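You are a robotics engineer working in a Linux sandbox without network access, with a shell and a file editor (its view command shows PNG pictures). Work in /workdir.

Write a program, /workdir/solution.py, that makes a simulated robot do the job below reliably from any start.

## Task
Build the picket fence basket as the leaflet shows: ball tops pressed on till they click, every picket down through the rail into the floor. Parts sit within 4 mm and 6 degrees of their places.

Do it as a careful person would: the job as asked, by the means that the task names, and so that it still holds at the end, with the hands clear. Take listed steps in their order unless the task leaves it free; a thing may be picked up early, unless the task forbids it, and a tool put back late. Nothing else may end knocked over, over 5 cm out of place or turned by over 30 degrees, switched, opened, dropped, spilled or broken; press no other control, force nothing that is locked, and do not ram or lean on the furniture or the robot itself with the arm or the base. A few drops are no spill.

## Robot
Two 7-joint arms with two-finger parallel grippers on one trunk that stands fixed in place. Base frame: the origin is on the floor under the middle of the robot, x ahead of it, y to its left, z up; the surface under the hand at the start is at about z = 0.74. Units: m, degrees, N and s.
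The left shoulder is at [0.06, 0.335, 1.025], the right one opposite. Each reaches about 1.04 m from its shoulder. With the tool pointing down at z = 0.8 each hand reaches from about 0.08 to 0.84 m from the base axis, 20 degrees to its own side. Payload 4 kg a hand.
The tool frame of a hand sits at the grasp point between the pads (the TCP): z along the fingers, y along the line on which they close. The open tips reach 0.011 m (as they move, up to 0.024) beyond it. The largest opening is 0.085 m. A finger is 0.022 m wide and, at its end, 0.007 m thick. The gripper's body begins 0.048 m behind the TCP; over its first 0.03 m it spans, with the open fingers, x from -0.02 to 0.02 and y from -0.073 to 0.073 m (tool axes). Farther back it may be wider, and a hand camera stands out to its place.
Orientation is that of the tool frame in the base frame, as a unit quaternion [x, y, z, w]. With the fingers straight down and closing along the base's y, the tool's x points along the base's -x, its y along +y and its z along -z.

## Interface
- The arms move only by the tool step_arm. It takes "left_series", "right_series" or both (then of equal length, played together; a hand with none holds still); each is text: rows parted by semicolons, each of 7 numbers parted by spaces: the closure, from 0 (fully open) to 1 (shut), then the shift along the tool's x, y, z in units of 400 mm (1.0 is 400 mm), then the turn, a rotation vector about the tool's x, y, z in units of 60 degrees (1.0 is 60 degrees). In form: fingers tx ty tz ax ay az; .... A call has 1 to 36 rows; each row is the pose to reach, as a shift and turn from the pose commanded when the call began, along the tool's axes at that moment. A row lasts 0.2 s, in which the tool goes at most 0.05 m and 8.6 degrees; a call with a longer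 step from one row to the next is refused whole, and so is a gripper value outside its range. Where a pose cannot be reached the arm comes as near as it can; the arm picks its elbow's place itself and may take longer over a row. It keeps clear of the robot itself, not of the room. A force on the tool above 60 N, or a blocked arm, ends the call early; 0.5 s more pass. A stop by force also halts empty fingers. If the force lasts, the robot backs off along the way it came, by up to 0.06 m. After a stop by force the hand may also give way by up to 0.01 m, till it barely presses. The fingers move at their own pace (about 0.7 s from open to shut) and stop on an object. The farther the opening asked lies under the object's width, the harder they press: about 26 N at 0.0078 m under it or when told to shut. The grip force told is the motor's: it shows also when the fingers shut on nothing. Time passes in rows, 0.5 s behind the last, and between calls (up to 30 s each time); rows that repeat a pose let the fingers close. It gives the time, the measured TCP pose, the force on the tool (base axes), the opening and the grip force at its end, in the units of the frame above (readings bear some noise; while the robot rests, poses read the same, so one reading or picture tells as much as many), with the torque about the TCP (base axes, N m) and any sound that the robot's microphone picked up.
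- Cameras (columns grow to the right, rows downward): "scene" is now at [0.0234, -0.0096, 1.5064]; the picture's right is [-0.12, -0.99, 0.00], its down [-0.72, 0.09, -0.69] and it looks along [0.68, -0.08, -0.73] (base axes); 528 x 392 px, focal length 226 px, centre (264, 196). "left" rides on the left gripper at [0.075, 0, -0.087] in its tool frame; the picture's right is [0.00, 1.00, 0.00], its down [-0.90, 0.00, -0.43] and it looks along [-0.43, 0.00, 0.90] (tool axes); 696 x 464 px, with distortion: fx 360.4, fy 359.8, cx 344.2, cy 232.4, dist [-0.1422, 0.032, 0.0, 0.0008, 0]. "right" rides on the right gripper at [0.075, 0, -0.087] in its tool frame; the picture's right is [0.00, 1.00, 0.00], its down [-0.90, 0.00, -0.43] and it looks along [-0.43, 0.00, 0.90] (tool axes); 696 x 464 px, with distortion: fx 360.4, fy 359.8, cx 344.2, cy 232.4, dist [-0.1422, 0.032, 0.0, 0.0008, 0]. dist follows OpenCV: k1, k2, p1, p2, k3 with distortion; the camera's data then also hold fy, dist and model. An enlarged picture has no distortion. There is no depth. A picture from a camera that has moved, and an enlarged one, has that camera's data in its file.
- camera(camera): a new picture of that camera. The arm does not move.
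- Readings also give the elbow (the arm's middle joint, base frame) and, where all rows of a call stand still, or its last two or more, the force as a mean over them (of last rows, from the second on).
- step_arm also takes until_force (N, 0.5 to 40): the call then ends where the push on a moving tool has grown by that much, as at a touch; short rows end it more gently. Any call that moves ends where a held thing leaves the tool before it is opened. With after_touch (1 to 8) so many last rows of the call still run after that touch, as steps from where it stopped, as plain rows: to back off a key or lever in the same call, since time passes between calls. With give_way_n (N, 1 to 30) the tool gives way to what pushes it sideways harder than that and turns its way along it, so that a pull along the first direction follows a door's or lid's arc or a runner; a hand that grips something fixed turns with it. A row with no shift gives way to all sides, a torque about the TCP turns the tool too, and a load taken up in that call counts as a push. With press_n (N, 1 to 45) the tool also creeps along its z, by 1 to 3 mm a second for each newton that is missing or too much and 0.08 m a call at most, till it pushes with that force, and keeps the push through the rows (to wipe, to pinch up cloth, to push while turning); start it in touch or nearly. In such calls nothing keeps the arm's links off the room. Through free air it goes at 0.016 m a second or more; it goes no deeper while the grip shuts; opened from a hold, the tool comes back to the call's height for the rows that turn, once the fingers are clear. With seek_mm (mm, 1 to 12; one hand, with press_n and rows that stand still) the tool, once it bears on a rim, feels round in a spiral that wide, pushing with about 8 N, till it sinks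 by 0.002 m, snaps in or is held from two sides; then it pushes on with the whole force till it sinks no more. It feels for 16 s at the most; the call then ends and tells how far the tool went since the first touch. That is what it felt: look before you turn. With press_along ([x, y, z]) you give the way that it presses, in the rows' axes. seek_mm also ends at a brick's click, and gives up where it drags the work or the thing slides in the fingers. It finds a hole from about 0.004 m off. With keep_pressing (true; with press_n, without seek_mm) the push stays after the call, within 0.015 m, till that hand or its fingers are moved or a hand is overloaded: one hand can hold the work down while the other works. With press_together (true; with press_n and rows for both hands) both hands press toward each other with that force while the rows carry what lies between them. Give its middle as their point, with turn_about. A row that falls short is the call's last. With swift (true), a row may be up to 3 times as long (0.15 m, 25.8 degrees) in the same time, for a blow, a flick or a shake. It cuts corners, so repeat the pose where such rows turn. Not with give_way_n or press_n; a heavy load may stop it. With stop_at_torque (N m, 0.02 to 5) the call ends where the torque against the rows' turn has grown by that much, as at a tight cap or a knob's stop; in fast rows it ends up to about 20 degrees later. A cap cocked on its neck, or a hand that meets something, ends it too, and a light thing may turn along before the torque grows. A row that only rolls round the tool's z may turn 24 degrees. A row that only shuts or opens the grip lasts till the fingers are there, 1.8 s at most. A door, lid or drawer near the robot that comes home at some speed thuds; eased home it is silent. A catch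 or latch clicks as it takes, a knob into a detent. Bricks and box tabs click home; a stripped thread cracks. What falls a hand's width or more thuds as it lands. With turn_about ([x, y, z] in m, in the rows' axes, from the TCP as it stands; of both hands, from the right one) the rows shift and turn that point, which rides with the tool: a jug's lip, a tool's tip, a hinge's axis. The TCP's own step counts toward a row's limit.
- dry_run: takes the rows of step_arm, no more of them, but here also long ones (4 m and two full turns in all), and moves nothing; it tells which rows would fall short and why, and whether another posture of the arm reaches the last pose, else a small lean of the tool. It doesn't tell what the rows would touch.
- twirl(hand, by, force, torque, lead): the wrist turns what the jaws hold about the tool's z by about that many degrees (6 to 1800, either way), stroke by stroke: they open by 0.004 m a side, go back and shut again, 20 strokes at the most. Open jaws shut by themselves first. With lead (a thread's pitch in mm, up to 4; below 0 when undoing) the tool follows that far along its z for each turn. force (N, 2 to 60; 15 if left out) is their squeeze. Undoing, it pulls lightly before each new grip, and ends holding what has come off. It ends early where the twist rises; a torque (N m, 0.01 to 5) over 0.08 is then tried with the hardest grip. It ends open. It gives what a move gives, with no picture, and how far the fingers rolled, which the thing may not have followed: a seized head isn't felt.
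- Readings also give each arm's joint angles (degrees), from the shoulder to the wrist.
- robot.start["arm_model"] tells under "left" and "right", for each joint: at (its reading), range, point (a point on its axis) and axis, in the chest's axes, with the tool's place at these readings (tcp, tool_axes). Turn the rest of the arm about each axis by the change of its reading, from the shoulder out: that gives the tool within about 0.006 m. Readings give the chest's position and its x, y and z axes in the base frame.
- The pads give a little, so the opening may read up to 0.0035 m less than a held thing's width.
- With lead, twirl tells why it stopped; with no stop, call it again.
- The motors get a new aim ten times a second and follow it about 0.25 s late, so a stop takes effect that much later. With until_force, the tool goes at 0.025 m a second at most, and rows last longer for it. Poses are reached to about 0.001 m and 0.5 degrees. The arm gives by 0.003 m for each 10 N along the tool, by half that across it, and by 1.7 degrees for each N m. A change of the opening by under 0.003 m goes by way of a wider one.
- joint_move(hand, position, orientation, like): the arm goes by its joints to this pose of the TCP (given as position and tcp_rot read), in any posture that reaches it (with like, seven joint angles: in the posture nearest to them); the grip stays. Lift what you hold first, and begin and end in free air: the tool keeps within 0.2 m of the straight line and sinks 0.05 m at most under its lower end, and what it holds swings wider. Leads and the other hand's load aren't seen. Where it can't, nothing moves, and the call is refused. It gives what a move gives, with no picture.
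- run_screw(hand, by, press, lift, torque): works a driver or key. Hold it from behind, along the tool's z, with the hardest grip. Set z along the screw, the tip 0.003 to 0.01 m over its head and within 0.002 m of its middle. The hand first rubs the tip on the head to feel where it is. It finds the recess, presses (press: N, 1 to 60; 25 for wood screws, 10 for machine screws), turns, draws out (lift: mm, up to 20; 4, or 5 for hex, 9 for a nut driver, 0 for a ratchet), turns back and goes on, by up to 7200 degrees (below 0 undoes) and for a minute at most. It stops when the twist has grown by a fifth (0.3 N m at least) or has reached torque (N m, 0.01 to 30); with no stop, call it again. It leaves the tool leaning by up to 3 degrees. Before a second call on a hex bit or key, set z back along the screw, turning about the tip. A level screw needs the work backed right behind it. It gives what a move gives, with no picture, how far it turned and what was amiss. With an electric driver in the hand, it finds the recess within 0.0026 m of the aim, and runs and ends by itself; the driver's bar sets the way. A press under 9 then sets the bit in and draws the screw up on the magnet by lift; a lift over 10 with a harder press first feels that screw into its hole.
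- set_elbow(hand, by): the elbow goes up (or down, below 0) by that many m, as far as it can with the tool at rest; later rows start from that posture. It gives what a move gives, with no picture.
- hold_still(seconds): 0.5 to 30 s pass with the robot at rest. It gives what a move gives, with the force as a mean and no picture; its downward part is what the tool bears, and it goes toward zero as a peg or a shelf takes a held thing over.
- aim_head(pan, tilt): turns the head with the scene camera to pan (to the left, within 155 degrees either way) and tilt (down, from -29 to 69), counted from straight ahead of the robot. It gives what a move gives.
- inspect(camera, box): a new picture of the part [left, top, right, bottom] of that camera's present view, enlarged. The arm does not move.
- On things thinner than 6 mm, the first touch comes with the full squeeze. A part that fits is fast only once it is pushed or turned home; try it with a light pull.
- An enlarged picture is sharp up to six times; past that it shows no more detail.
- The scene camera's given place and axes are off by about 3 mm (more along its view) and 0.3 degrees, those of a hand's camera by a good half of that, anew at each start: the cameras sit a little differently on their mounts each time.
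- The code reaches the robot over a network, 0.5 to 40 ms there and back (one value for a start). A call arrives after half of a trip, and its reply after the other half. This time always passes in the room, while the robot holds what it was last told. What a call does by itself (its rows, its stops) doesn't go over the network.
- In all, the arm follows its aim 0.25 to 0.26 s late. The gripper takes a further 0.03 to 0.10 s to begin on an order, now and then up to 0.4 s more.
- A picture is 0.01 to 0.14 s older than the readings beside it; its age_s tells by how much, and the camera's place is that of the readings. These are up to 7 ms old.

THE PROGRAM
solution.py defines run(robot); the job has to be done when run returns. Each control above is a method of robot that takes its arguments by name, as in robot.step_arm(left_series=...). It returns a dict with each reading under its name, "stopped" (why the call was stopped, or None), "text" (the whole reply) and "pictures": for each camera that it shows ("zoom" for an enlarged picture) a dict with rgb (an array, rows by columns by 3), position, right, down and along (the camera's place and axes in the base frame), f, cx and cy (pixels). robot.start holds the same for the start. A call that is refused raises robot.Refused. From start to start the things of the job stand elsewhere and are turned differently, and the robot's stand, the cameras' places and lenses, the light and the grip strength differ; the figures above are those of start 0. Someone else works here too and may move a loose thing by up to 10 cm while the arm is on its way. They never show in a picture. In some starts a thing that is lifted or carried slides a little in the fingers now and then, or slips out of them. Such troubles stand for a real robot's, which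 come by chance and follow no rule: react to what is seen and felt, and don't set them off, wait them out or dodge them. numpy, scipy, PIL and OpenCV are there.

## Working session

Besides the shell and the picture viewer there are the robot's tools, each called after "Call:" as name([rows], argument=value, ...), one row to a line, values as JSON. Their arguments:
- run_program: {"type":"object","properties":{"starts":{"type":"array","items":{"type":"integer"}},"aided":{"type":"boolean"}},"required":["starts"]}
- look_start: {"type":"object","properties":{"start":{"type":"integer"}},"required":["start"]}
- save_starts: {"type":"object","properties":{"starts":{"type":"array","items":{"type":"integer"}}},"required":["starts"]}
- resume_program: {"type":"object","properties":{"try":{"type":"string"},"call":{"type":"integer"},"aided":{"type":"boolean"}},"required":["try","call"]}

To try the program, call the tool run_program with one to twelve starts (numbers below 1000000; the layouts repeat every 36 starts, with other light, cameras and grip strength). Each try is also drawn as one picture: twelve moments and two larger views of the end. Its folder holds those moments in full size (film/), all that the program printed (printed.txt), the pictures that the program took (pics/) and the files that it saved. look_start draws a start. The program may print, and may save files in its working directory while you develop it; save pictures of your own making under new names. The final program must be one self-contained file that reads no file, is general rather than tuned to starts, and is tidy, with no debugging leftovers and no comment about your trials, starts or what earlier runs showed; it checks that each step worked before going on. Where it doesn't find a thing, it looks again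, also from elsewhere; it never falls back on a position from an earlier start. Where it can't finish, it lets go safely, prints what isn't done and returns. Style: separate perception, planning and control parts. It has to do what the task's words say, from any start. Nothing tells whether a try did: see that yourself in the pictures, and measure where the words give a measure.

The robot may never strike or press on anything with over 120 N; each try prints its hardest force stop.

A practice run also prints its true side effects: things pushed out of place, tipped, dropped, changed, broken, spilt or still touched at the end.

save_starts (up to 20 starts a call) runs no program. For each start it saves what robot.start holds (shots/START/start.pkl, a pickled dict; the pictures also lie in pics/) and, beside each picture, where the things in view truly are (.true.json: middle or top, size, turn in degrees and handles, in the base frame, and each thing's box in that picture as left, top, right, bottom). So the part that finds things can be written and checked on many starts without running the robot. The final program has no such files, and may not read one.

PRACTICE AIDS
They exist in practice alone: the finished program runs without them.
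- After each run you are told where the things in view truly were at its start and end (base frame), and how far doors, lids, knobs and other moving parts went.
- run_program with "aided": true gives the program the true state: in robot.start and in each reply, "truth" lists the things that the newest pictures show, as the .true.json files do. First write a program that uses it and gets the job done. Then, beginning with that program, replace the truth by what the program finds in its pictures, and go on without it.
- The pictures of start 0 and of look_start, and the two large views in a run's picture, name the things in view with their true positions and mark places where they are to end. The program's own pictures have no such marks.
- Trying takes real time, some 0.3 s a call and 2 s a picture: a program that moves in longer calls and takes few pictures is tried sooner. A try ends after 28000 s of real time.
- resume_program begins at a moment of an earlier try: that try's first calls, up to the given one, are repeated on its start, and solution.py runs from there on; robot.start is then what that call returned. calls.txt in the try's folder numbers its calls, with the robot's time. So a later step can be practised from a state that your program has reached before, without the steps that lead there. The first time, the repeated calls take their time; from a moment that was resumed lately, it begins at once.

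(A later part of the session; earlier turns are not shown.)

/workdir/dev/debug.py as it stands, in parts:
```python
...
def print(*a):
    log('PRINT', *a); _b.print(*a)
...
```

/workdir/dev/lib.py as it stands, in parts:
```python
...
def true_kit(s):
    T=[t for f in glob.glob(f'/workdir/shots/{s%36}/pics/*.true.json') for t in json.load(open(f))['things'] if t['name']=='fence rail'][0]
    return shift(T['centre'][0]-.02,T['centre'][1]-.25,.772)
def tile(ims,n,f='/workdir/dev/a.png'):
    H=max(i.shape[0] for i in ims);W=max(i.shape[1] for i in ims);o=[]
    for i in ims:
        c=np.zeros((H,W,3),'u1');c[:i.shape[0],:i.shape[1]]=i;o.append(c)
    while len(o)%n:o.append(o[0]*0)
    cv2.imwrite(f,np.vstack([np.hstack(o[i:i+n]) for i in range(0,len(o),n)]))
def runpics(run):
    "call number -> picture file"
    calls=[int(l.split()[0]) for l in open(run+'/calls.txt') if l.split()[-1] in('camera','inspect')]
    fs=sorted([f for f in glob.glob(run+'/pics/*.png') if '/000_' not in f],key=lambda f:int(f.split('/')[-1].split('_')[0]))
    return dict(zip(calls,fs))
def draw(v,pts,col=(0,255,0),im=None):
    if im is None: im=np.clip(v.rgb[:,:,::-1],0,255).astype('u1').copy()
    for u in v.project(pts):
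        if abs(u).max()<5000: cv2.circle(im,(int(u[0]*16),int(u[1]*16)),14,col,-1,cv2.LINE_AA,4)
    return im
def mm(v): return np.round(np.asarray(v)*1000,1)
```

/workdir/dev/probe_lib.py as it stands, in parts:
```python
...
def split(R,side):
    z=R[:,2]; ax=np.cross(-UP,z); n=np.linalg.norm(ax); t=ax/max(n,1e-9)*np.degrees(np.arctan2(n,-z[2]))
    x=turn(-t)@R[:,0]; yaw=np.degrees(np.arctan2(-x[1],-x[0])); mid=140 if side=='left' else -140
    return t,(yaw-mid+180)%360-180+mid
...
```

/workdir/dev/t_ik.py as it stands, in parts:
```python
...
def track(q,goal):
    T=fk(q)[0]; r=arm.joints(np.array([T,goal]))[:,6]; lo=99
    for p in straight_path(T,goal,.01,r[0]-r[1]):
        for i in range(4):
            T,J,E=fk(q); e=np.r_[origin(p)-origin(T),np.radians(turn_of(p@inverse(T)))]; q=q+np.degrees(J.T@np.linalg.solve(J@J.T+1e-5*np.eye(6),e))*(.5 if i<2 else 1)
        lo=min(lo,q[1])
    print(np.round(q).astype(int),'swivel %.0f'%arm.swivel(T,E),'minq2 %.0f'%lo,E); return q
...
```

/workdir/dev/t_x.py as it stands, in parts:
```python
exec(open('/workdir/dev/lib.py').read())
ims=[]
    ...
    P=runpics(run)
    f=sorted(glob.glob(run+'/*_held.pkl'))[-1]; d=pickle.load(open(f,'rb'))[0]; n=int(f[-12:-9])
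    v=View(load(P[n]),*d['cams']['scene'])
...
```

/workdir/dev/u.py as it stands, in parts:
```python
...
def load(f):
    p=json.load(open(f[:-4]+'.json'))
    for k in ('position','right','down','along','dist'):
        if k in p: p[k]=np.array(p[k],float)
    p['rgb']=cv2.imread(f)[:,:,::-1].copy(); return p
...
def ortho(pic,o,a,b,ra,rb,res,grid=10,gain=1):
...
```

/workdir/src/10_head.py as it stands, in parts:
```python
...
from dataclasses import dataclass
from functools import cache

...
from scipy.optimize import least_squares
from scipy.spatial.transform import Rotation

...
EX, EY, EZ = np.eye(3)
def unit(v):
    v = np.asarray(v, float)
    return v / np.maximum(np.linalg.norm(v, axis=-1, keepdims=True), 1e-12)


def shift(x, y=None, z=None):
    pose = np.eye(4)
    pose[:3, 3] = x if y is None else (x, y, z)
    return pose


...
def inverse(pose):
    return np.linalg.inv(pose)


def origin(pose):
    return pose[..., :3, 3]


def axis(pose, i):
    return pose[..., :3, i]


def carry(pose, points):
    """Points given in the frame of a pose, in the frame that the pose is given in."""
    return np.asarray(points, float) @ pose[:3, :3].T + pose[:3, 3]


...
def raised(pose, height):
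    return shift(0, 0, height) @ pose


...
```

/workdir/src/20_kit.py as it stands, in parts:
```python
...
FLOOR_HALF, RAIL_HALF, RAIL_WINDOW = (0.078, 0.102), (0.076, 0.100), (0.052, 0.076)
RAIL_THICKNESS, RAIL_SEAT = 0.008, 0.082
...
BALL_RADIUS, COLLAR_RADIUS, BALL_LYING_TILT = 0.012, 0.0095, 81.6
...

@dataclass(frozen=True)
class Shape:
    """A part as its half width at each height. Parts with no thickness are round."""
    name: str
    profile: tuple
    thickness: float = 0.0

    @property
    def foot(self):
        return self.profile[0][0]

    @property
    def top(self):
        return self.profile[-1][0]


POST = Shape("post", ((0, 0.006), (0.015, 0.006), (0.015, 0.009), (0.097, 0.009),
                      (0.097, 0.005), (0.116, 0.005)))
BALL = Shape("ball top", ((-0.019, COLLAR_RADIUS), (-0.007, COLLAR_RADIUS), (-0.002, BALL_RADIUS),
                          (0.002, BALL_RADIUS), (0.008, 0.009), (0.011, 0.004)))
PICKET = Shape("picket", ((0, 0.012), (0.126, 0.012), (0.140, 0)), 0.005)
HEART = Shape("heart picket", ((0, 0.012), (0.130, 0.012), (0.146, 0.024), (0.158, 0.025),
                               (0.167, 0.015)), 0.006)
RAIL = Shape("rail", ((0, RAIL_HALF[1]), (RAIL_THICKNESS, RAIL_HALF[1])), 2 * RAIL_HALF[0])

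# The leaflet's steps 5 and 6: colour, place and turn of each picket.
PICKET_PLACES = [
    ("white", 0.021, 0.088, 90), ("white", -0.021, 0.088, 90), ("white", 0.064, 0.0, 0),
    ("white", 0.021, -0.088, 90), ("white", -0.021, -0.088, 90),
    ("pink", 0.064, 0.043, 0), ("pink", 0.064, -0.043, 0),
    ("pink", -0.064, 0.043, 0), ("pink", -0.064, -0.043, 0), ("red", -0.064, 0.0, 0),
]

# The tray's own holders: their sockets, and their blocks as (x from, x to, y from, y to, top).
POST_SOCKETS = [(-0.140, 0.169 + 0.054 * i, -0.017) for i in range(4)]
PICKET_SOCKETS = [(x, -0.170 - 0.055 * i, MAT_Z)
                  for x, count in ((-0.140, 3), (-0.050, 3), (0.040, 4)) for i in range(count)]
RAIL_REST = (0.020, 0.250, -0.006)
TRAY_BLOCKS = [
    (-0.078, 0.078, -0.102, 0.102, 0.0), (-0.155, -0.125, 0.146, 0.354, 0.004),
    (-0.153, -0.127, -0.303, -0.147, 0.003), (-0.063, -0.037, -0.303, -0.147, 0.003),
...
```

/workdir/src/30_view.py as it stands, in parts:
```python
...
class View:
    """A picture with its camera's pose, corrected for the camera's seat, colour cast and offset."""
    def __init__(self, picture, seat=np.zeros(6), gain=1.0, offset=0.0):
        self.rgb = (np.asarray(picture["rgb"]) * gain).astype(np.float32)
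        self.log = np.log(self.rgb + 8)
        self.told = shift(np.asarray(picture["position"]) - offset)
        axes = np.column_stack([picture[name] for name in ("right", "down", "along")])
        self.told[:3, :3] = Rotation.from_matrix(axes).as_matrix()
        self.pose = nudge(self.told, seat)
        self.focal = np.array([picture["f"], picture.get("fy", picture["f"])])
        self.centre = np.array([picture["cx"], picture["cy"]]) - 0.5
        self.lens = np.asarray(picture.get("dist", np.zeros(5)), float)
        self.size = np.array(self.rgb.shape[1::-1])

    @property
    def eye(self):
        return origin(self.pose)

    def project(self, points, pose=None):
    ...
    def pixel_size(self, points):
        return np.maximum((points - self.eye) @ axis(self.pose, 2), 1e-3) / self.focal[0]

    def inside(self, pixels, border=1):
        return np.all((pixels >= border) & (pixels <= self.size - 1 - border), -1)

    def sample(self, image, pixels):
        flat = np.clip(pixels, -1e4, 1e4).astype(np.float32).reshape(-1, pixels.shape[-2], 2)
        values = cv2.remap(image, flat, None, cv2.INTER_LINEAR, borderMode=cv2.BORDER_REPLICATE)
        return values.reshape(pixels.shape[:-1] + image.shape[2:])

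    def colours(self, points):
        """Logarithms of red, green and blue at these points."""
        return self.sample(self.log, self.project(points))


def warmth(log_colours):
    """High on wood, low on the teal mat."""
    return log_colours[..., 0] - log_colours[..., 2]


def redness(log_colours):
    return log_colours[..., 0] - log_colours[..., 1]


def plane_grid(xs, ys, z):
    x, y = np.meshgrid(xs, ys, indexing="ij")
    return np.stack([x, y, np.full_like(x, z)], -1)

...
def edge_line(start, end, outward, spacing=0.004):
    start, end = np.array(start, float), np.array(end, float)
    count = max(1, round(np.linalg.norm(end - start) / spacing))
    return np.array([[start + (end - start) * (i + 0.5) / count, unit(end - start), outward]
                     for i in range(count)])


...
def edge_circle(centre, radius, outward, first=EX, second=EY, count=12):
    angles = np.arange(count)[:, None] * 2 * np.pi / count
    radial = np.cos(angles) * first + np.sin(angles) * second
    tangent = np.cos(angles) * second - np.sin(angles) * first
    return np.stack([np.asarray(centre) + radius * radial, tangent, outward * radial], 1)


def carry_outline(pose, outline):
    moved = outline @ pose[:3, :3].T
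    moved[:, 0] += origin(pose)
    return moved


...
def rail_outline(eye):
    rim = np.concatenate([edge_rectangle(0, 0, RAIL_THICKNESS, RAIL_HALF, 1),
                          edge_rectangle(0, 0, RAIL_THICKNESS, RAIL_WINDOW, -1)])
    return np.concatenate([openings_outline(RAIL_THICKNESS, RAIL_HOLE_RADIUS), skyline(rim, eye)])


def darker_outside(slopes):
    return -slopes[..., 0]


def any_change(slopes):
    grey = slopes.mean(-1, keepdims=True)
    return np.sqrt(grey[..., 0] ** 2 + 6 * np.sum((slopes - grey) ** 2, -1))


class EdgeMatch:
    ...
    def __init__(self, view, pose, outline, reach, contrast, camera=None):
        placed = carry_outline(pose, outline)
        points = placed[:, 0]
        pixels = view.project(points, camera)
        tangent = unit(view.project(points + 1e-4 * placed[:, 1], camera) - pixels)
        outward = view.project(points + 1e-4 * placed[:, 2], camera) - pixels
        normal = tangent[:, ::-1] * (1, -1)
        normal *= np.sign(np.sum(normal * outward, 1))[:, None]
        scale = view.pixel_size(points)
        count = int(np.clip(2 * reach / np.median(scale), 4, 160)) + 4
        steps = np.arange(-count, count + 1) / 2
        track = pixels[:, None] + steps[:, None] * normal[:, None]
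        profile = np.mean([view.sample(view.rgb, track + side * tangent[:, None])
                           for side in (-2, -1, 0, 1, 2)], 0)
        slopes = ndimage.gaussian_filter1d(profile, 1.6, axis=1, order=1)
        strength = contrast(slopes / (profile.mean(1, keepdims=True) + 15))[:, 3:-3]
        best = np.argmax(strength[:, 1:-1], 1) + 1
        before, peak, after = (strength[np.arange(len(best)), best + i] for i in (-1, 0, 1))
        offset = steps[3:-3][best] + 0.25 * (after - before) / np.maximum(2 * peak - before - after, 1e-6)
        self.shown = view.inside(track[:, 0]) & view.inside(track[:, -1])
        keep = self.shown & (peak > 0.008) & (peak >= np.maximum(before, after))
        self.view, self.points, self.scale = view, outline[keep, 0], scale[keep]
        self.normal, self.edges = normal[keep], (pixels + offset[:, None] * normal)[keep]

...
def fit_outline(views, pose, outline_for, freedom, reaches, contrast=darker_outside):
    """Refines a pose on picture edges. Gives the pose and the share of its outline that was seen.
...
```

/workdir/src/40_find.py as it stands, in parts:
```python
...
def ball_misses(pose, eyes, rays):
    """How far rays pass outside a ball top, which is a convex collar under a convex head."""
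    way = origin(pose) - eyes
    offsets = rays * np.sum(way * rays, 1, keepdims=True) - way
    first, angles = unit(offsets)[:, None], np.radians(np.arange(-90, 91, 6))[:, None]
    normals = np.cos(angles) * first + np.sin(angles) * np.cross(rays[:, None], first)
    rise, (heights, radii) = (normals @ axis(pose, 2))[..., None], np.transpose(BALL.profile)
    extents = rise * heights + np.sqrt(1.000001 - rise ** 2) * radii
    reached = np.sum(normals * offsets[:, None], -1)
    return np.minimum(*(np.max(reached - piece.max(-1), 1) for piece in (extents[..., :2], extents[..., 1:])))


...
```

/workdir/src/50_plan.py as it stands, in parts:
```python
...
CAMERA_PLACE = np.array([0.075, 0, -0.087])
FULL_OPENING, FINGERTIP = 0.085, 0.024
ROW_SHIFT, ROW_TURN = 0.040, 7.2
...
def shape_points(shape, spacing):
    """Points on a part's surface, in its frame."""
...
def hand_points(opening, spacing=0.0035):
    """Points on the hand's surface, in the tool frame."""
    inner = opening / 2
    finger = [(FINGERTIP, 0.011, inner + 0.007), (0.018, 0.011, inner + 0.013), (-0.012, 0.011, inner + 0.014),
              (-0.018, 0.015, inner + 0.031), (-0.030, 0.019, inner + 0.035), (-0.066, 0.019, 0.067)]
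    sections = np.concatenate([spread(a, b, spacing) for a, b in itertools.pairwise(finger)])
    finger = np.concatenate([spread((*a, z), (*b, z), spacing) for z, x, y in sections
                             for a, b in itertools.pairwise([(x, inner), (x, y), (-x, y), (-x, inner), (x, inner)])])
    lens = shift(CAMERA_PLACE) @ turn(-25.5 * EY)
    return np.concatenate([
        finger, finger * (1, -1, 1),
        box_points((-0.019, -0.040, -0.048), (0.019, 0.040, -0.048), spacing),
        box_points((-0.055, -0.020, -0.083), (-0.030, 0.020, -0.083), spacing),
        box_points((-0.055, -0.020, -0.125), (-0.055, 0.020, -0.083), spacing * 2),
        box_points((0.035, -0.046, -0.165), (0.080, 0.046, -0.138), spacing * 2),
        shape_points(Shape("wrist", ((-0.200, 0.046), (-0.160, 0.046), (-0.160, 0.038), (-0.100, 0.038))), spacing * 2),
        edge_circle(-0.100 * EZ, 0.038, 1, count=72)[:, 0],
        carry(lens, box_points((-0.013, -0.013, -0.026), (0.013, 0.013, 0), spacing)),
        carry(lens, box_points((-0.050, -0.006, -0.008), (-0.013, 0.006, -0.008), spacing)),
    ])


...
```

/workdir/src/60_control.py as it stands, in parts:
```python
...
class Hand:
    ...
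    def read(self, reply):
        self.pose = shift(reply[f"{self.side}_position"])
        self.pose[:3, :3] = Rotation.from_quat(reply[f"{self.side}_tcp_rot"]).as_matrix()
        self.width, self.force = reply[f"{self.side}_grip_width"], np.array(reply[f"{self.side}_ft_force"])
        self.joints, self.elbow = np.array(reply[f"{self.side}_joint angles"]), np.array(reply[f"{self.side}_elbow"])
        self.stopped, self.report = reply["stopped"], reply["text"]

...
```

View /workdir/dev/a.png

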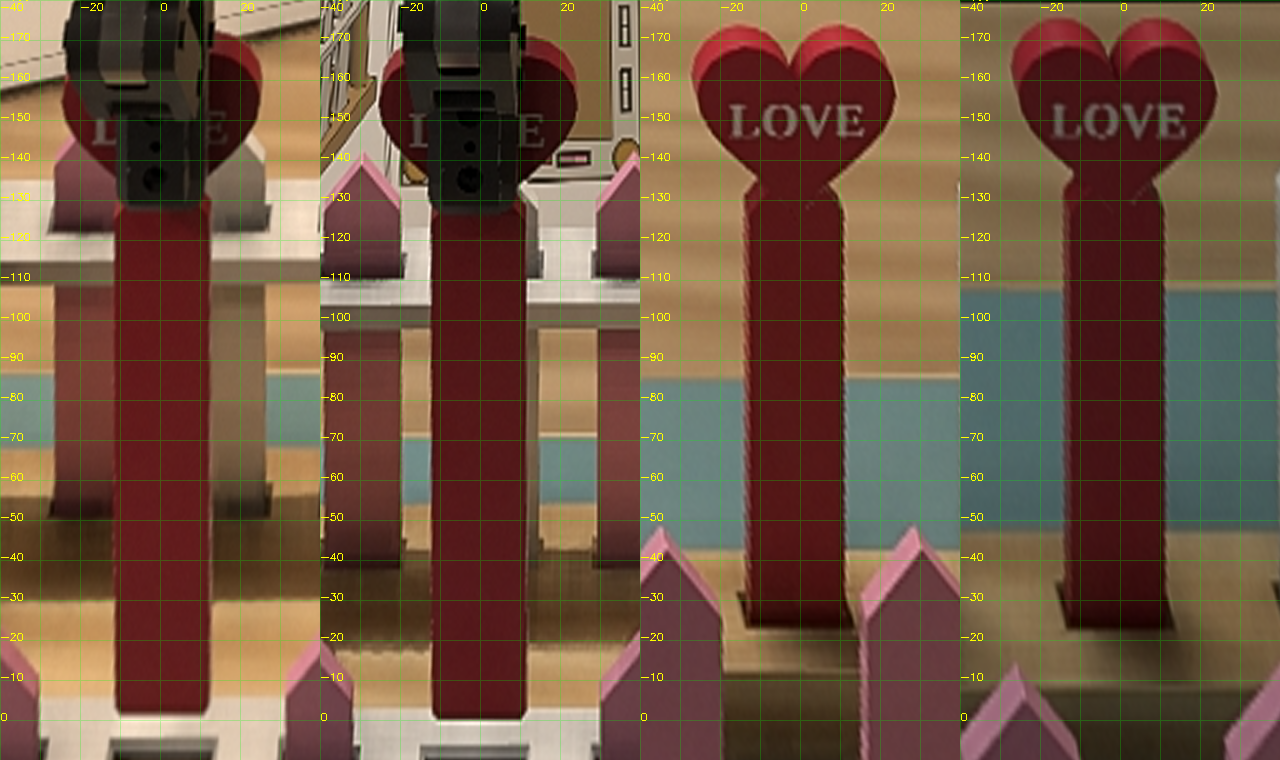

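```bash
cd /workdir && python - <<'E'
p='src/20_kit.py'; s=open(p).read()
a=s.index('@dataclass(frozen=True)'); b=s.index("# The leaflet's steps 5")
s=s[:a]+'''@dataclass(frozen=True)
class Shape:
    """A part as convex pieces, each given by its half width at some heights. No thickness means round."""
    name: str
    pieces: tuple
    thickness: float = 0.0

    @property
    def profile(self):
        return sum(self.pieces, ())

    @property
    def foot(self):
        return self.profile[0][0]

    @property
    def top(self):
        return self.profile[-1][0]

    @property
    def middle(self):
        return (self.foot + self.top) / 2 * EZ

    def half_width(self, heights):
        return np.interp(heights, *np.transpose(self.profile), 0, 0)

    def contains(self, points):
        x, y, z = np.moveaxis(points, -1, 0)
        if self.thickness:
            return (np.abs(y) < self.half_width(z)) & (np.abs(x) < self.thickness / 2)
        return np.hypot(x, y) < self.half_width(z)


POST = Shape("post", (((0, 0.005), (0.001, 0.006), (0.015, 0.006)), ((0.015, 0.009), (0.097, 0.009)),
                      ((0.097, 0.005), (0.114, 0.005), (0.116, 0.003))))
BALL = Shape("ball top", (((-0.019, COLLAR_RADIUS), (-0.007, COLLAR_RADIUS)),
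                          ((-0.007, COLLAR_RADIUS), (-0.002, BALL_RADIUS), (0.002, BALL_RADIUS),
                           (0.008, 0.009), (0.011, 0.004))))
PICKET = Shape("picket", (((0, 0.012), (0.127, 0.012), (0.140, 0.0005)),), 0.005)
HEART = Shape("heart picket", (((0, 0.012), (0.128, 0.012), (0.133, 0.008)),
                               ((0.133, 0.008), (0.143, 0.019), (0.150, 0.024), (0.156, 0.0255),
                                (0.162, 0.023), (0.166, 0.018), (0.168, 0.012))), 0.0055)
RAIL = Shape("rail", (((0, RAIL_HALF[1]), (RAIL_THICKNESS, RAIL_HALF[1])),), 2 * RAIL_HALF[0])

'''+s[b:]
open(p,'w').write(s)
p='src/40_find.py'; s=open(p).read()
s=s.replace('''    rise, (heights, radii) = (normals @ axis(pose, 2))[..., None], np.transpose(BALL.profile)
    extents = rise * heights + np.sqrt(1.000001 - rise ** 2) * radii
    reached = np.sum(normals * offsets[:, None], -1)
    return np.minimum(*(np.max(reached - piece.max(-1), 1) for piece in (extents[..., :2], extents[..., 1:])))
''','''    rise, reached = (normals @ axis(pose, 2))[..., None], np.sum(normals * offsets[:, None], -1)
    extents = [rise * heights + np.sqrt(1.000001 - rise ** 2) * radii for heights, radii in map(np.transpose, BALL.pieces)]
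    return np.minimum(*(np.max(reached - extent.max(-1), 1) for extent in extents))
''')
open(p,'w').write(s)
p='src/50_plan.py'; s=open(p).read()
s=s.replace('''        shape_points(Shape("wrist", ((-0.200, 0.046), (-0.160, 0.046), (-0.160, 0.038), (-0.100, 0.038))), spacing * 2),
''','''        shape_points(WRIST, spacing * 2),
''').replace('''FULL_OPENING, FINGERTIP''','''WRIST = Shape("wrist", (((-0.200, 0.046), (-0.160, 0.046)), ((-0.160, 0.038), (-0.100, 0.038))))
FULL_OPENING, FINGERTIP''')
open(p,'w').write(s)
p='src/10_head.py'; s=open(p).read()
s=s.replace("from functools import cache","from functools import cache, partial").replace("from scipy.spatial.transform","from scipy.spatial import ConvexHull\nfrom scipy.spatial.transform")
open(p,'w').write(s)
p='src/30_view.py'; s=open(p).read()
s=s.replace('''        self.size = np.array(self.rgb.shape[1::-1])
''','''        self.size = np.array(self.rgb.shape[1::-1])
        self.depth = np.full(self.rgb.shape[:2], 9, np.float32)
''')
s=s.replace('''        return self.sample(self.log, self.project(points))
''','''        return self.sample(self.log, self.project(points))

    def screened_by(self, cloud, spacing=0.004):
        """Notes how far off the known things are, given as points on their surfaces."""
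        pixels, distances = self.project(cloud), np.linalg.norm(cloud - self.eye, axis=1)
        radii = np.minimum(0.6 * spacing / self.pixel_size(cloud) + 0.5, 90).astype(int)
        shown = np.flatnonzero(self.inside(pixels, -radii[:, None]))
        for i in shown[np.argsort(-distances[shown])]:
            cv2.circle(self.depth, np.rint(pixels[i]).astype(int), radii[i], distances[i], -1)
        return self

    def shows(self, points):
        pixels = self.project(points)
        return self.inside(pixels) & (self.sample(self.depth, pixels) > np.linalg.norm(points - self.eye, axis=-1))
''')
s=s.replace('''def darker_outside(slopes):''','''@cache
def shape_edges(shape):
    """Samples on the edges of a part's pieces, each a point, its tangent and its two faces' normals."""
    samples = []
    for piece in shape.pieces:
        hull = ConvexHull(np.concatenate([
            [(i * shape.thickness / 2, j * width, z) for i in (-1, 1) for j in (-1, 1)] if shape.thickness
            else edge_circle(z * EZ, width, 1, count=24)[:, 0] for z, width in piece]))
        for (face, corner), other in np.ndenumerate(hull.neighbors):
            normals = hull.equations[[face, other], :3]
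            if other > face and normals[0] @ normals[1] < 0.999:
                start, end = hull.points[np.delete(hull.simplices[face], corner)]
                spacing = 0.004 if abs(start[2] - end[2]) > 0.03 else 0.0015
                samples += [[*sample[:2], *normals] for sample in edge_line(start, end, EZ, spacing)]
    return np.array(samples)


def silhouette(shape, eye):
    """The outline of a part as seen from this eye."""
    if shape is RAIL:
        return rail_outline(eye)
    points, tangents, first, second = np.moveaxis(shape_edges(shape), 1, 0)
    sight, outward = unit(eye - points), unit(first + second)
    rim = np.sum(sight * first, 1) * np.sum(sight * second, 1) < 0
    hidden = shape.contains(points + 0.0003 * outward + np.arange(0, 0.04, 0.002)[:, None, None] * sight).any(0)
    return np.stack([points, tangents, outward], 1)[rim & ~hidden]


def darker_outside(slopes):''')
s=s.replace("self.shown = view.inside(track[:, 0]) & view.inside(track[:, -1])","self.shown = view.inside(track[:, 0]) & view.inside(track[:, -1]) & view.shows(points)")
s=s.replace("self.view, self.points, self.scale = view, outline[keep, 0], scale[keep]","self.view, self.points, self.scale, self.strength = view, outline[keep, 0], scale[keep], peak[keep]")
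open(p,'w').write(s)
E
cat >> dev/lib.py <<'E'
SH={s.name:s for s in (POST,BALL,PICKET,HEART,RAIL)}
def truth_near(d,shape,c):
    return min(d['truth'],key=lambda t: np.linalg.norm(t['centre']-c)+(0 if shape.name.split()[-1] in t['name'] else 1))
E
cat > dev/t_held.py <<'E'
exec(open('/workdir/dev/lib.py').read())
def edge_support(view,pose,outline,ways):
    "mean edge strength of the outline at each of several shifts"
    placed=carry_outline(pose,outline); pts=placed[:,0]+ways[:,None]
    px=view.project(pts); t=unit(view.project(pts+1e-4*placed[:,1])-px); n=t[...,::-1]*(1,-1)
    k=np.maximum(0.0012/view.pixel_size(pts),1.5)[...,None]
    im=cv2.GaussianBlur(view.log,(0,0),1)
    c=any_change(view.sample(im,px+k*n)-view.sample(im,px-k*n))-any_change(view.sample(im,px+k*t)-view.sample(im,px-k*t))
    return np.where(view.shows(pts),np.clip(c/0.25,0,1),0.3).sum(1)
rng=np.random.default_rng(0)
ims=[];res=[]
for run in sorted(glob.glob('runs/01[23]_start*')):
    P=runpics(run)
    for f in sorted(glob.glob(run+'/*_held.pkl')):
        d=pickle.load(open(f,'rb'))[0]; n=int(f[-12:-9]); shape=SH[d['shape']]
        if shape in (BALL,RAIL): continue
        pose=d['pose']@d['hold']; c=carry(pose,shape.middle); T=np.array(truth_near(d,shape,c)['centre'])
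        cloud=np.concatenate([carry(d['pose'],hand_points(round(d['width'],3)))]+[carry(p,shape_points(SH[s],0.004)) for s,p,_ in d['parts'] if not np.allclose(p,d['part'])])
        t0=time.time()
        views=[View(load(P[n-1]),*d['cams'][d['side']]).screened_by(cloud),View(load(P[n]),*d['cams']['scene']).screened_by(cloud)]
        start=raised(pose,(T-c)[2]+rng.uniform(0,0.02))
        ways=np.arange(-0.003,0.027,0.001)[:,None]*-EZ
        sup=[edge_support(v,start,silhouette(shape,carry(inverse(start),v.eye)),ways) for v in views]
        z=[(origin(start)+ways[np.argmax(s)]+shape.middle-T)[2] for s in sup+[sum(sup)]]
        p=shift(ways[np.argmax(sum(sup))])@start
        g=0.08 if shape is POST else 0.125
        fit,share=fit_outline(views,p@shift(0,0,g),lambda e: carry_outline(shift(0,0,-g),silhouette(shape,e+g*EZ)),[0.0003,0.001,0.002,1,0.3,0],(0.003,0.0015,0.001),any_change)
        fit=fit@shift(0,0,-g)
        e=carry(fit,shape.middle)-T
        res.append(np.r_[mm(z),mm(e),mm(c-T)[:2],share])
        if abs(z[2])>0.0025 or np.abs(e).max()>0.0015:
            print(run[5:],n,shape.name,res[-1],'%.1fs'%(time.time()-t0))
            ims+=[cv2.resize(draw(v,carry(fit,silhouette(shape,carry(inverse(fit),v.eye))[:,0])),(420,300)) for v in views]
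res=np.array(res); print(len(res),np.median(res,0),np.median(np.abs(res-np.median(res,0)),0)*1.48,(np.abs(res[:,:3])>2.5).sum(0),res[:,-1].min())
if ims: tile(ims[:16],4)
E
python dev/t_held.py
```

```text
012_start12 289 picket [-0.7    2.3    0.3    2.1   -0.5   -0.8    0.8   -0.3    0.906] 0.1s
012_start12 342 picket [ 0.9   -7.1   -7.1   -1.3   -0.1   -7.    -0.4    0.     0.857] 0.1s
012_start12 361 picket [-7.3   14.7    1.7    0.1   -0.5    1.9    0.    -0.1    0.877] 0.1s
012_start12 401 picket [-9.9    2.1   -9.9   -0.3   -0.3   -9.9   -0.4   -0.8    0.738] 0.1s
012_start12 421 picket [ 5.1   -6.9   -6.9    0.5   -0.4   -5.8    0.2   -0.1    0.881] 0.1s
012_start12 441 picket [ 1.7   -7.3   -8.3   -0.    -0.5   -7.4   -0.     0.1    0.856] 0.1s
012_start12 461 heart picket [ 2.6   -2.4    0.6    0.    -0.5    1.7    0.5   -0.9    0.612] 0.2s
012_start20 71 picket [ 6.5   -6.5    5.5   -0.3    0.4    7.2    0.1   -0.8    0.796] 0.1s
013_start0 227 picket [ 5.5    1.5    5.5   -0.     0.4    1.3   -0.2    0.4    0.915] 0.1s
013_start0 241 picket [  6.4    -9.6   -10.6    -0.9     0.2   -10.6     0.4     0.1     0.892] 0.1s
013_start10 178 picket [-10.      5.    -10.     -1.2    -0.    -10.4     0.     -0.1     0.742] 0.1s
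013_start10 192 picket [-12.2     4.8   -11.2    -0.9     0.1   -12.1    -0.5     0.1     0.882] 0.1s
013_start10 206 picket [ 0.8   -5.2   -4.2   -0.3    0.7   -0.1   -0.4   -0.2    0.777] 0.1s
013_start10 220 picket [-10.3    -9.3    -9.3     1.5     0.4    -9.8     0.2    -0.      0.793] 0.1s
013_start10 234 picket [-10.6     2.4     2.4     0.2    -0.3     1.8     0.1    -0.4     0.774] 0.1s
013_start11 76 picket [ -8.5   -12.5   -12.5    -0.2     0.4   -14.4    -0.3     0.      0.889] 0.1s
013_start4 59 picket [-10.6   -14.6   -14.6     0.5    -0.3   -14.9     0.1    -0.3     0.882] 0.1s
013_start5 188 picket [19.8    3.8   19.8   -0.5    0.7   16.7    0.     0.3    0.803] 0.1s
013_start5 202 picket [  6.5   -11.5   -11.5    -0.9    -0.3   -10.6     0.8    -0.4     0.924] 0.1s
013_start5 231 picket [-12.3   -14.3   -14.3     4.9     0.4   -15.1    -0.2     0.3     0.732] 0.1s
013_start5 245 picket [-8.3   14.7   -8.3    3.2    0.    -5.4    0.    -0.3    0.814] 0.1s
013_start5 259 picket [16.7   -0.3    8.7    0.9    0.6    6.4    0.4    0.2    0.656] 0.1s
013_start5 273 picket [-6.2   -4.2   -4.2    1.2    0.8   -1.4    0.6   -0.6    0.817] 0.1s
013_start5 287 picket [ 3.5   -0.5   -3.5   -0.5    0.3    0.2   -0.4    0.3    0.714] 0.2s
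013_start5 301 picket [-10.8    -1.8   -10.8     0.      0.7   -10.6     0.      0.3     0.819] 0.2s
013_start6 78 picket [ 1.     1.     1.    -0.2    0.8    1.7   -0.2    0.5    0.902] 0.1s
013_start8 68 post [ -0.4   -17.4   -18.4     0.4    -0.8   -16.      0.3    -0.1     0.592] 0.1s
013_start8 191 picket [-13.2     2.8     2.8     2.     -0.1    -2.4    -0.4    -0.6     0.881] 0.1s
013_start8 205 picket [-12.4    -9.4    -9.4     1.4    -0.1    -8.5    -0.3     0.1     0.864] 0.1s
013_start8 219 picket [ -6.     -5.     -6.      0.3    -0.6   -10.      0.4     0.5     0.752] 0.1s
013_start8 234 picket [ 3.4    2.4    3.4   -0.5   -0.2    1.8    0.4   -0.     0.969] 0.1s
013_start8 248 picket [ -1.      7.     -9.     -1.6     0.4   -11.8    -1.3     0.3     0.828] 0.1s
013_start8 276 picket [  3.3     1.3    -9.7    -0.2    -0.5   -11.1    -0.      0.3     0.864] 0.1s
013_start8 290 picket [ 3.1   -8.9   -6.9   -0.5    0.3   -7.2   -0.3    1.     0.736] 0.2s
71 [-0.9    0.3   -0.4    0.     0.1   -0.2   -0.1   -0.1    0.864] [5.92  2.96  2.812 0.74  0.592 1.48  0.444 0.444 0.053] [39 29 29] 0.591715976331361
```

```bash
cd /workdir && cat > dev/t_x.py <<'E'
exec(open('/workdir/dev/lib.py').read())
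c=[]
for run in glob.glob('runs/0*_start*'):
    s=int(run.split('start')[1]); H=carry(true_kit(s),(0.04,-0.225,0.13))
    for f in sorted(glob.glob(run+'/pics/*.json'))[:80]:
        if 'true' in f: continue
        p=json.load(open(f)); d=np.array(p['position'])-H
        if unit(-d)@p['along']>(0.75 if 'dist' in p else 0.98): c.append((unit(d)[0],f[:-5]+'.png',H))
c.sort(key=lambda x:-x[0]); ims=[]
for a,f,H in c[:8]:
    print(a,f); ims.append(ortho(load(f),H,EY,-EZ,(-40,40),(-40,60),0.3,grid=100,gain=1.5))
tile(ims,4)
E
python dev/t_x.py
```

```text
0.6779828519560142 runs/013_start10/pics/172_right.png
0.3867140109590604 runs/013_start10/pics/153_left.png
0.2390386244181483 runs/013_start9/pics/055_right.png
0.23507372419445235 runs/013_start3/pics/055_right.png
0.09454777493609892 runs/013_start0/pics/209_right.png
0.0659721075923558 runs/008_start2/pics/107_right.png
0.00859833525526045 runs/013_start6/pics/056_right.png
0.006373118163282103 runs/013_start6/pics/101_right.png
```

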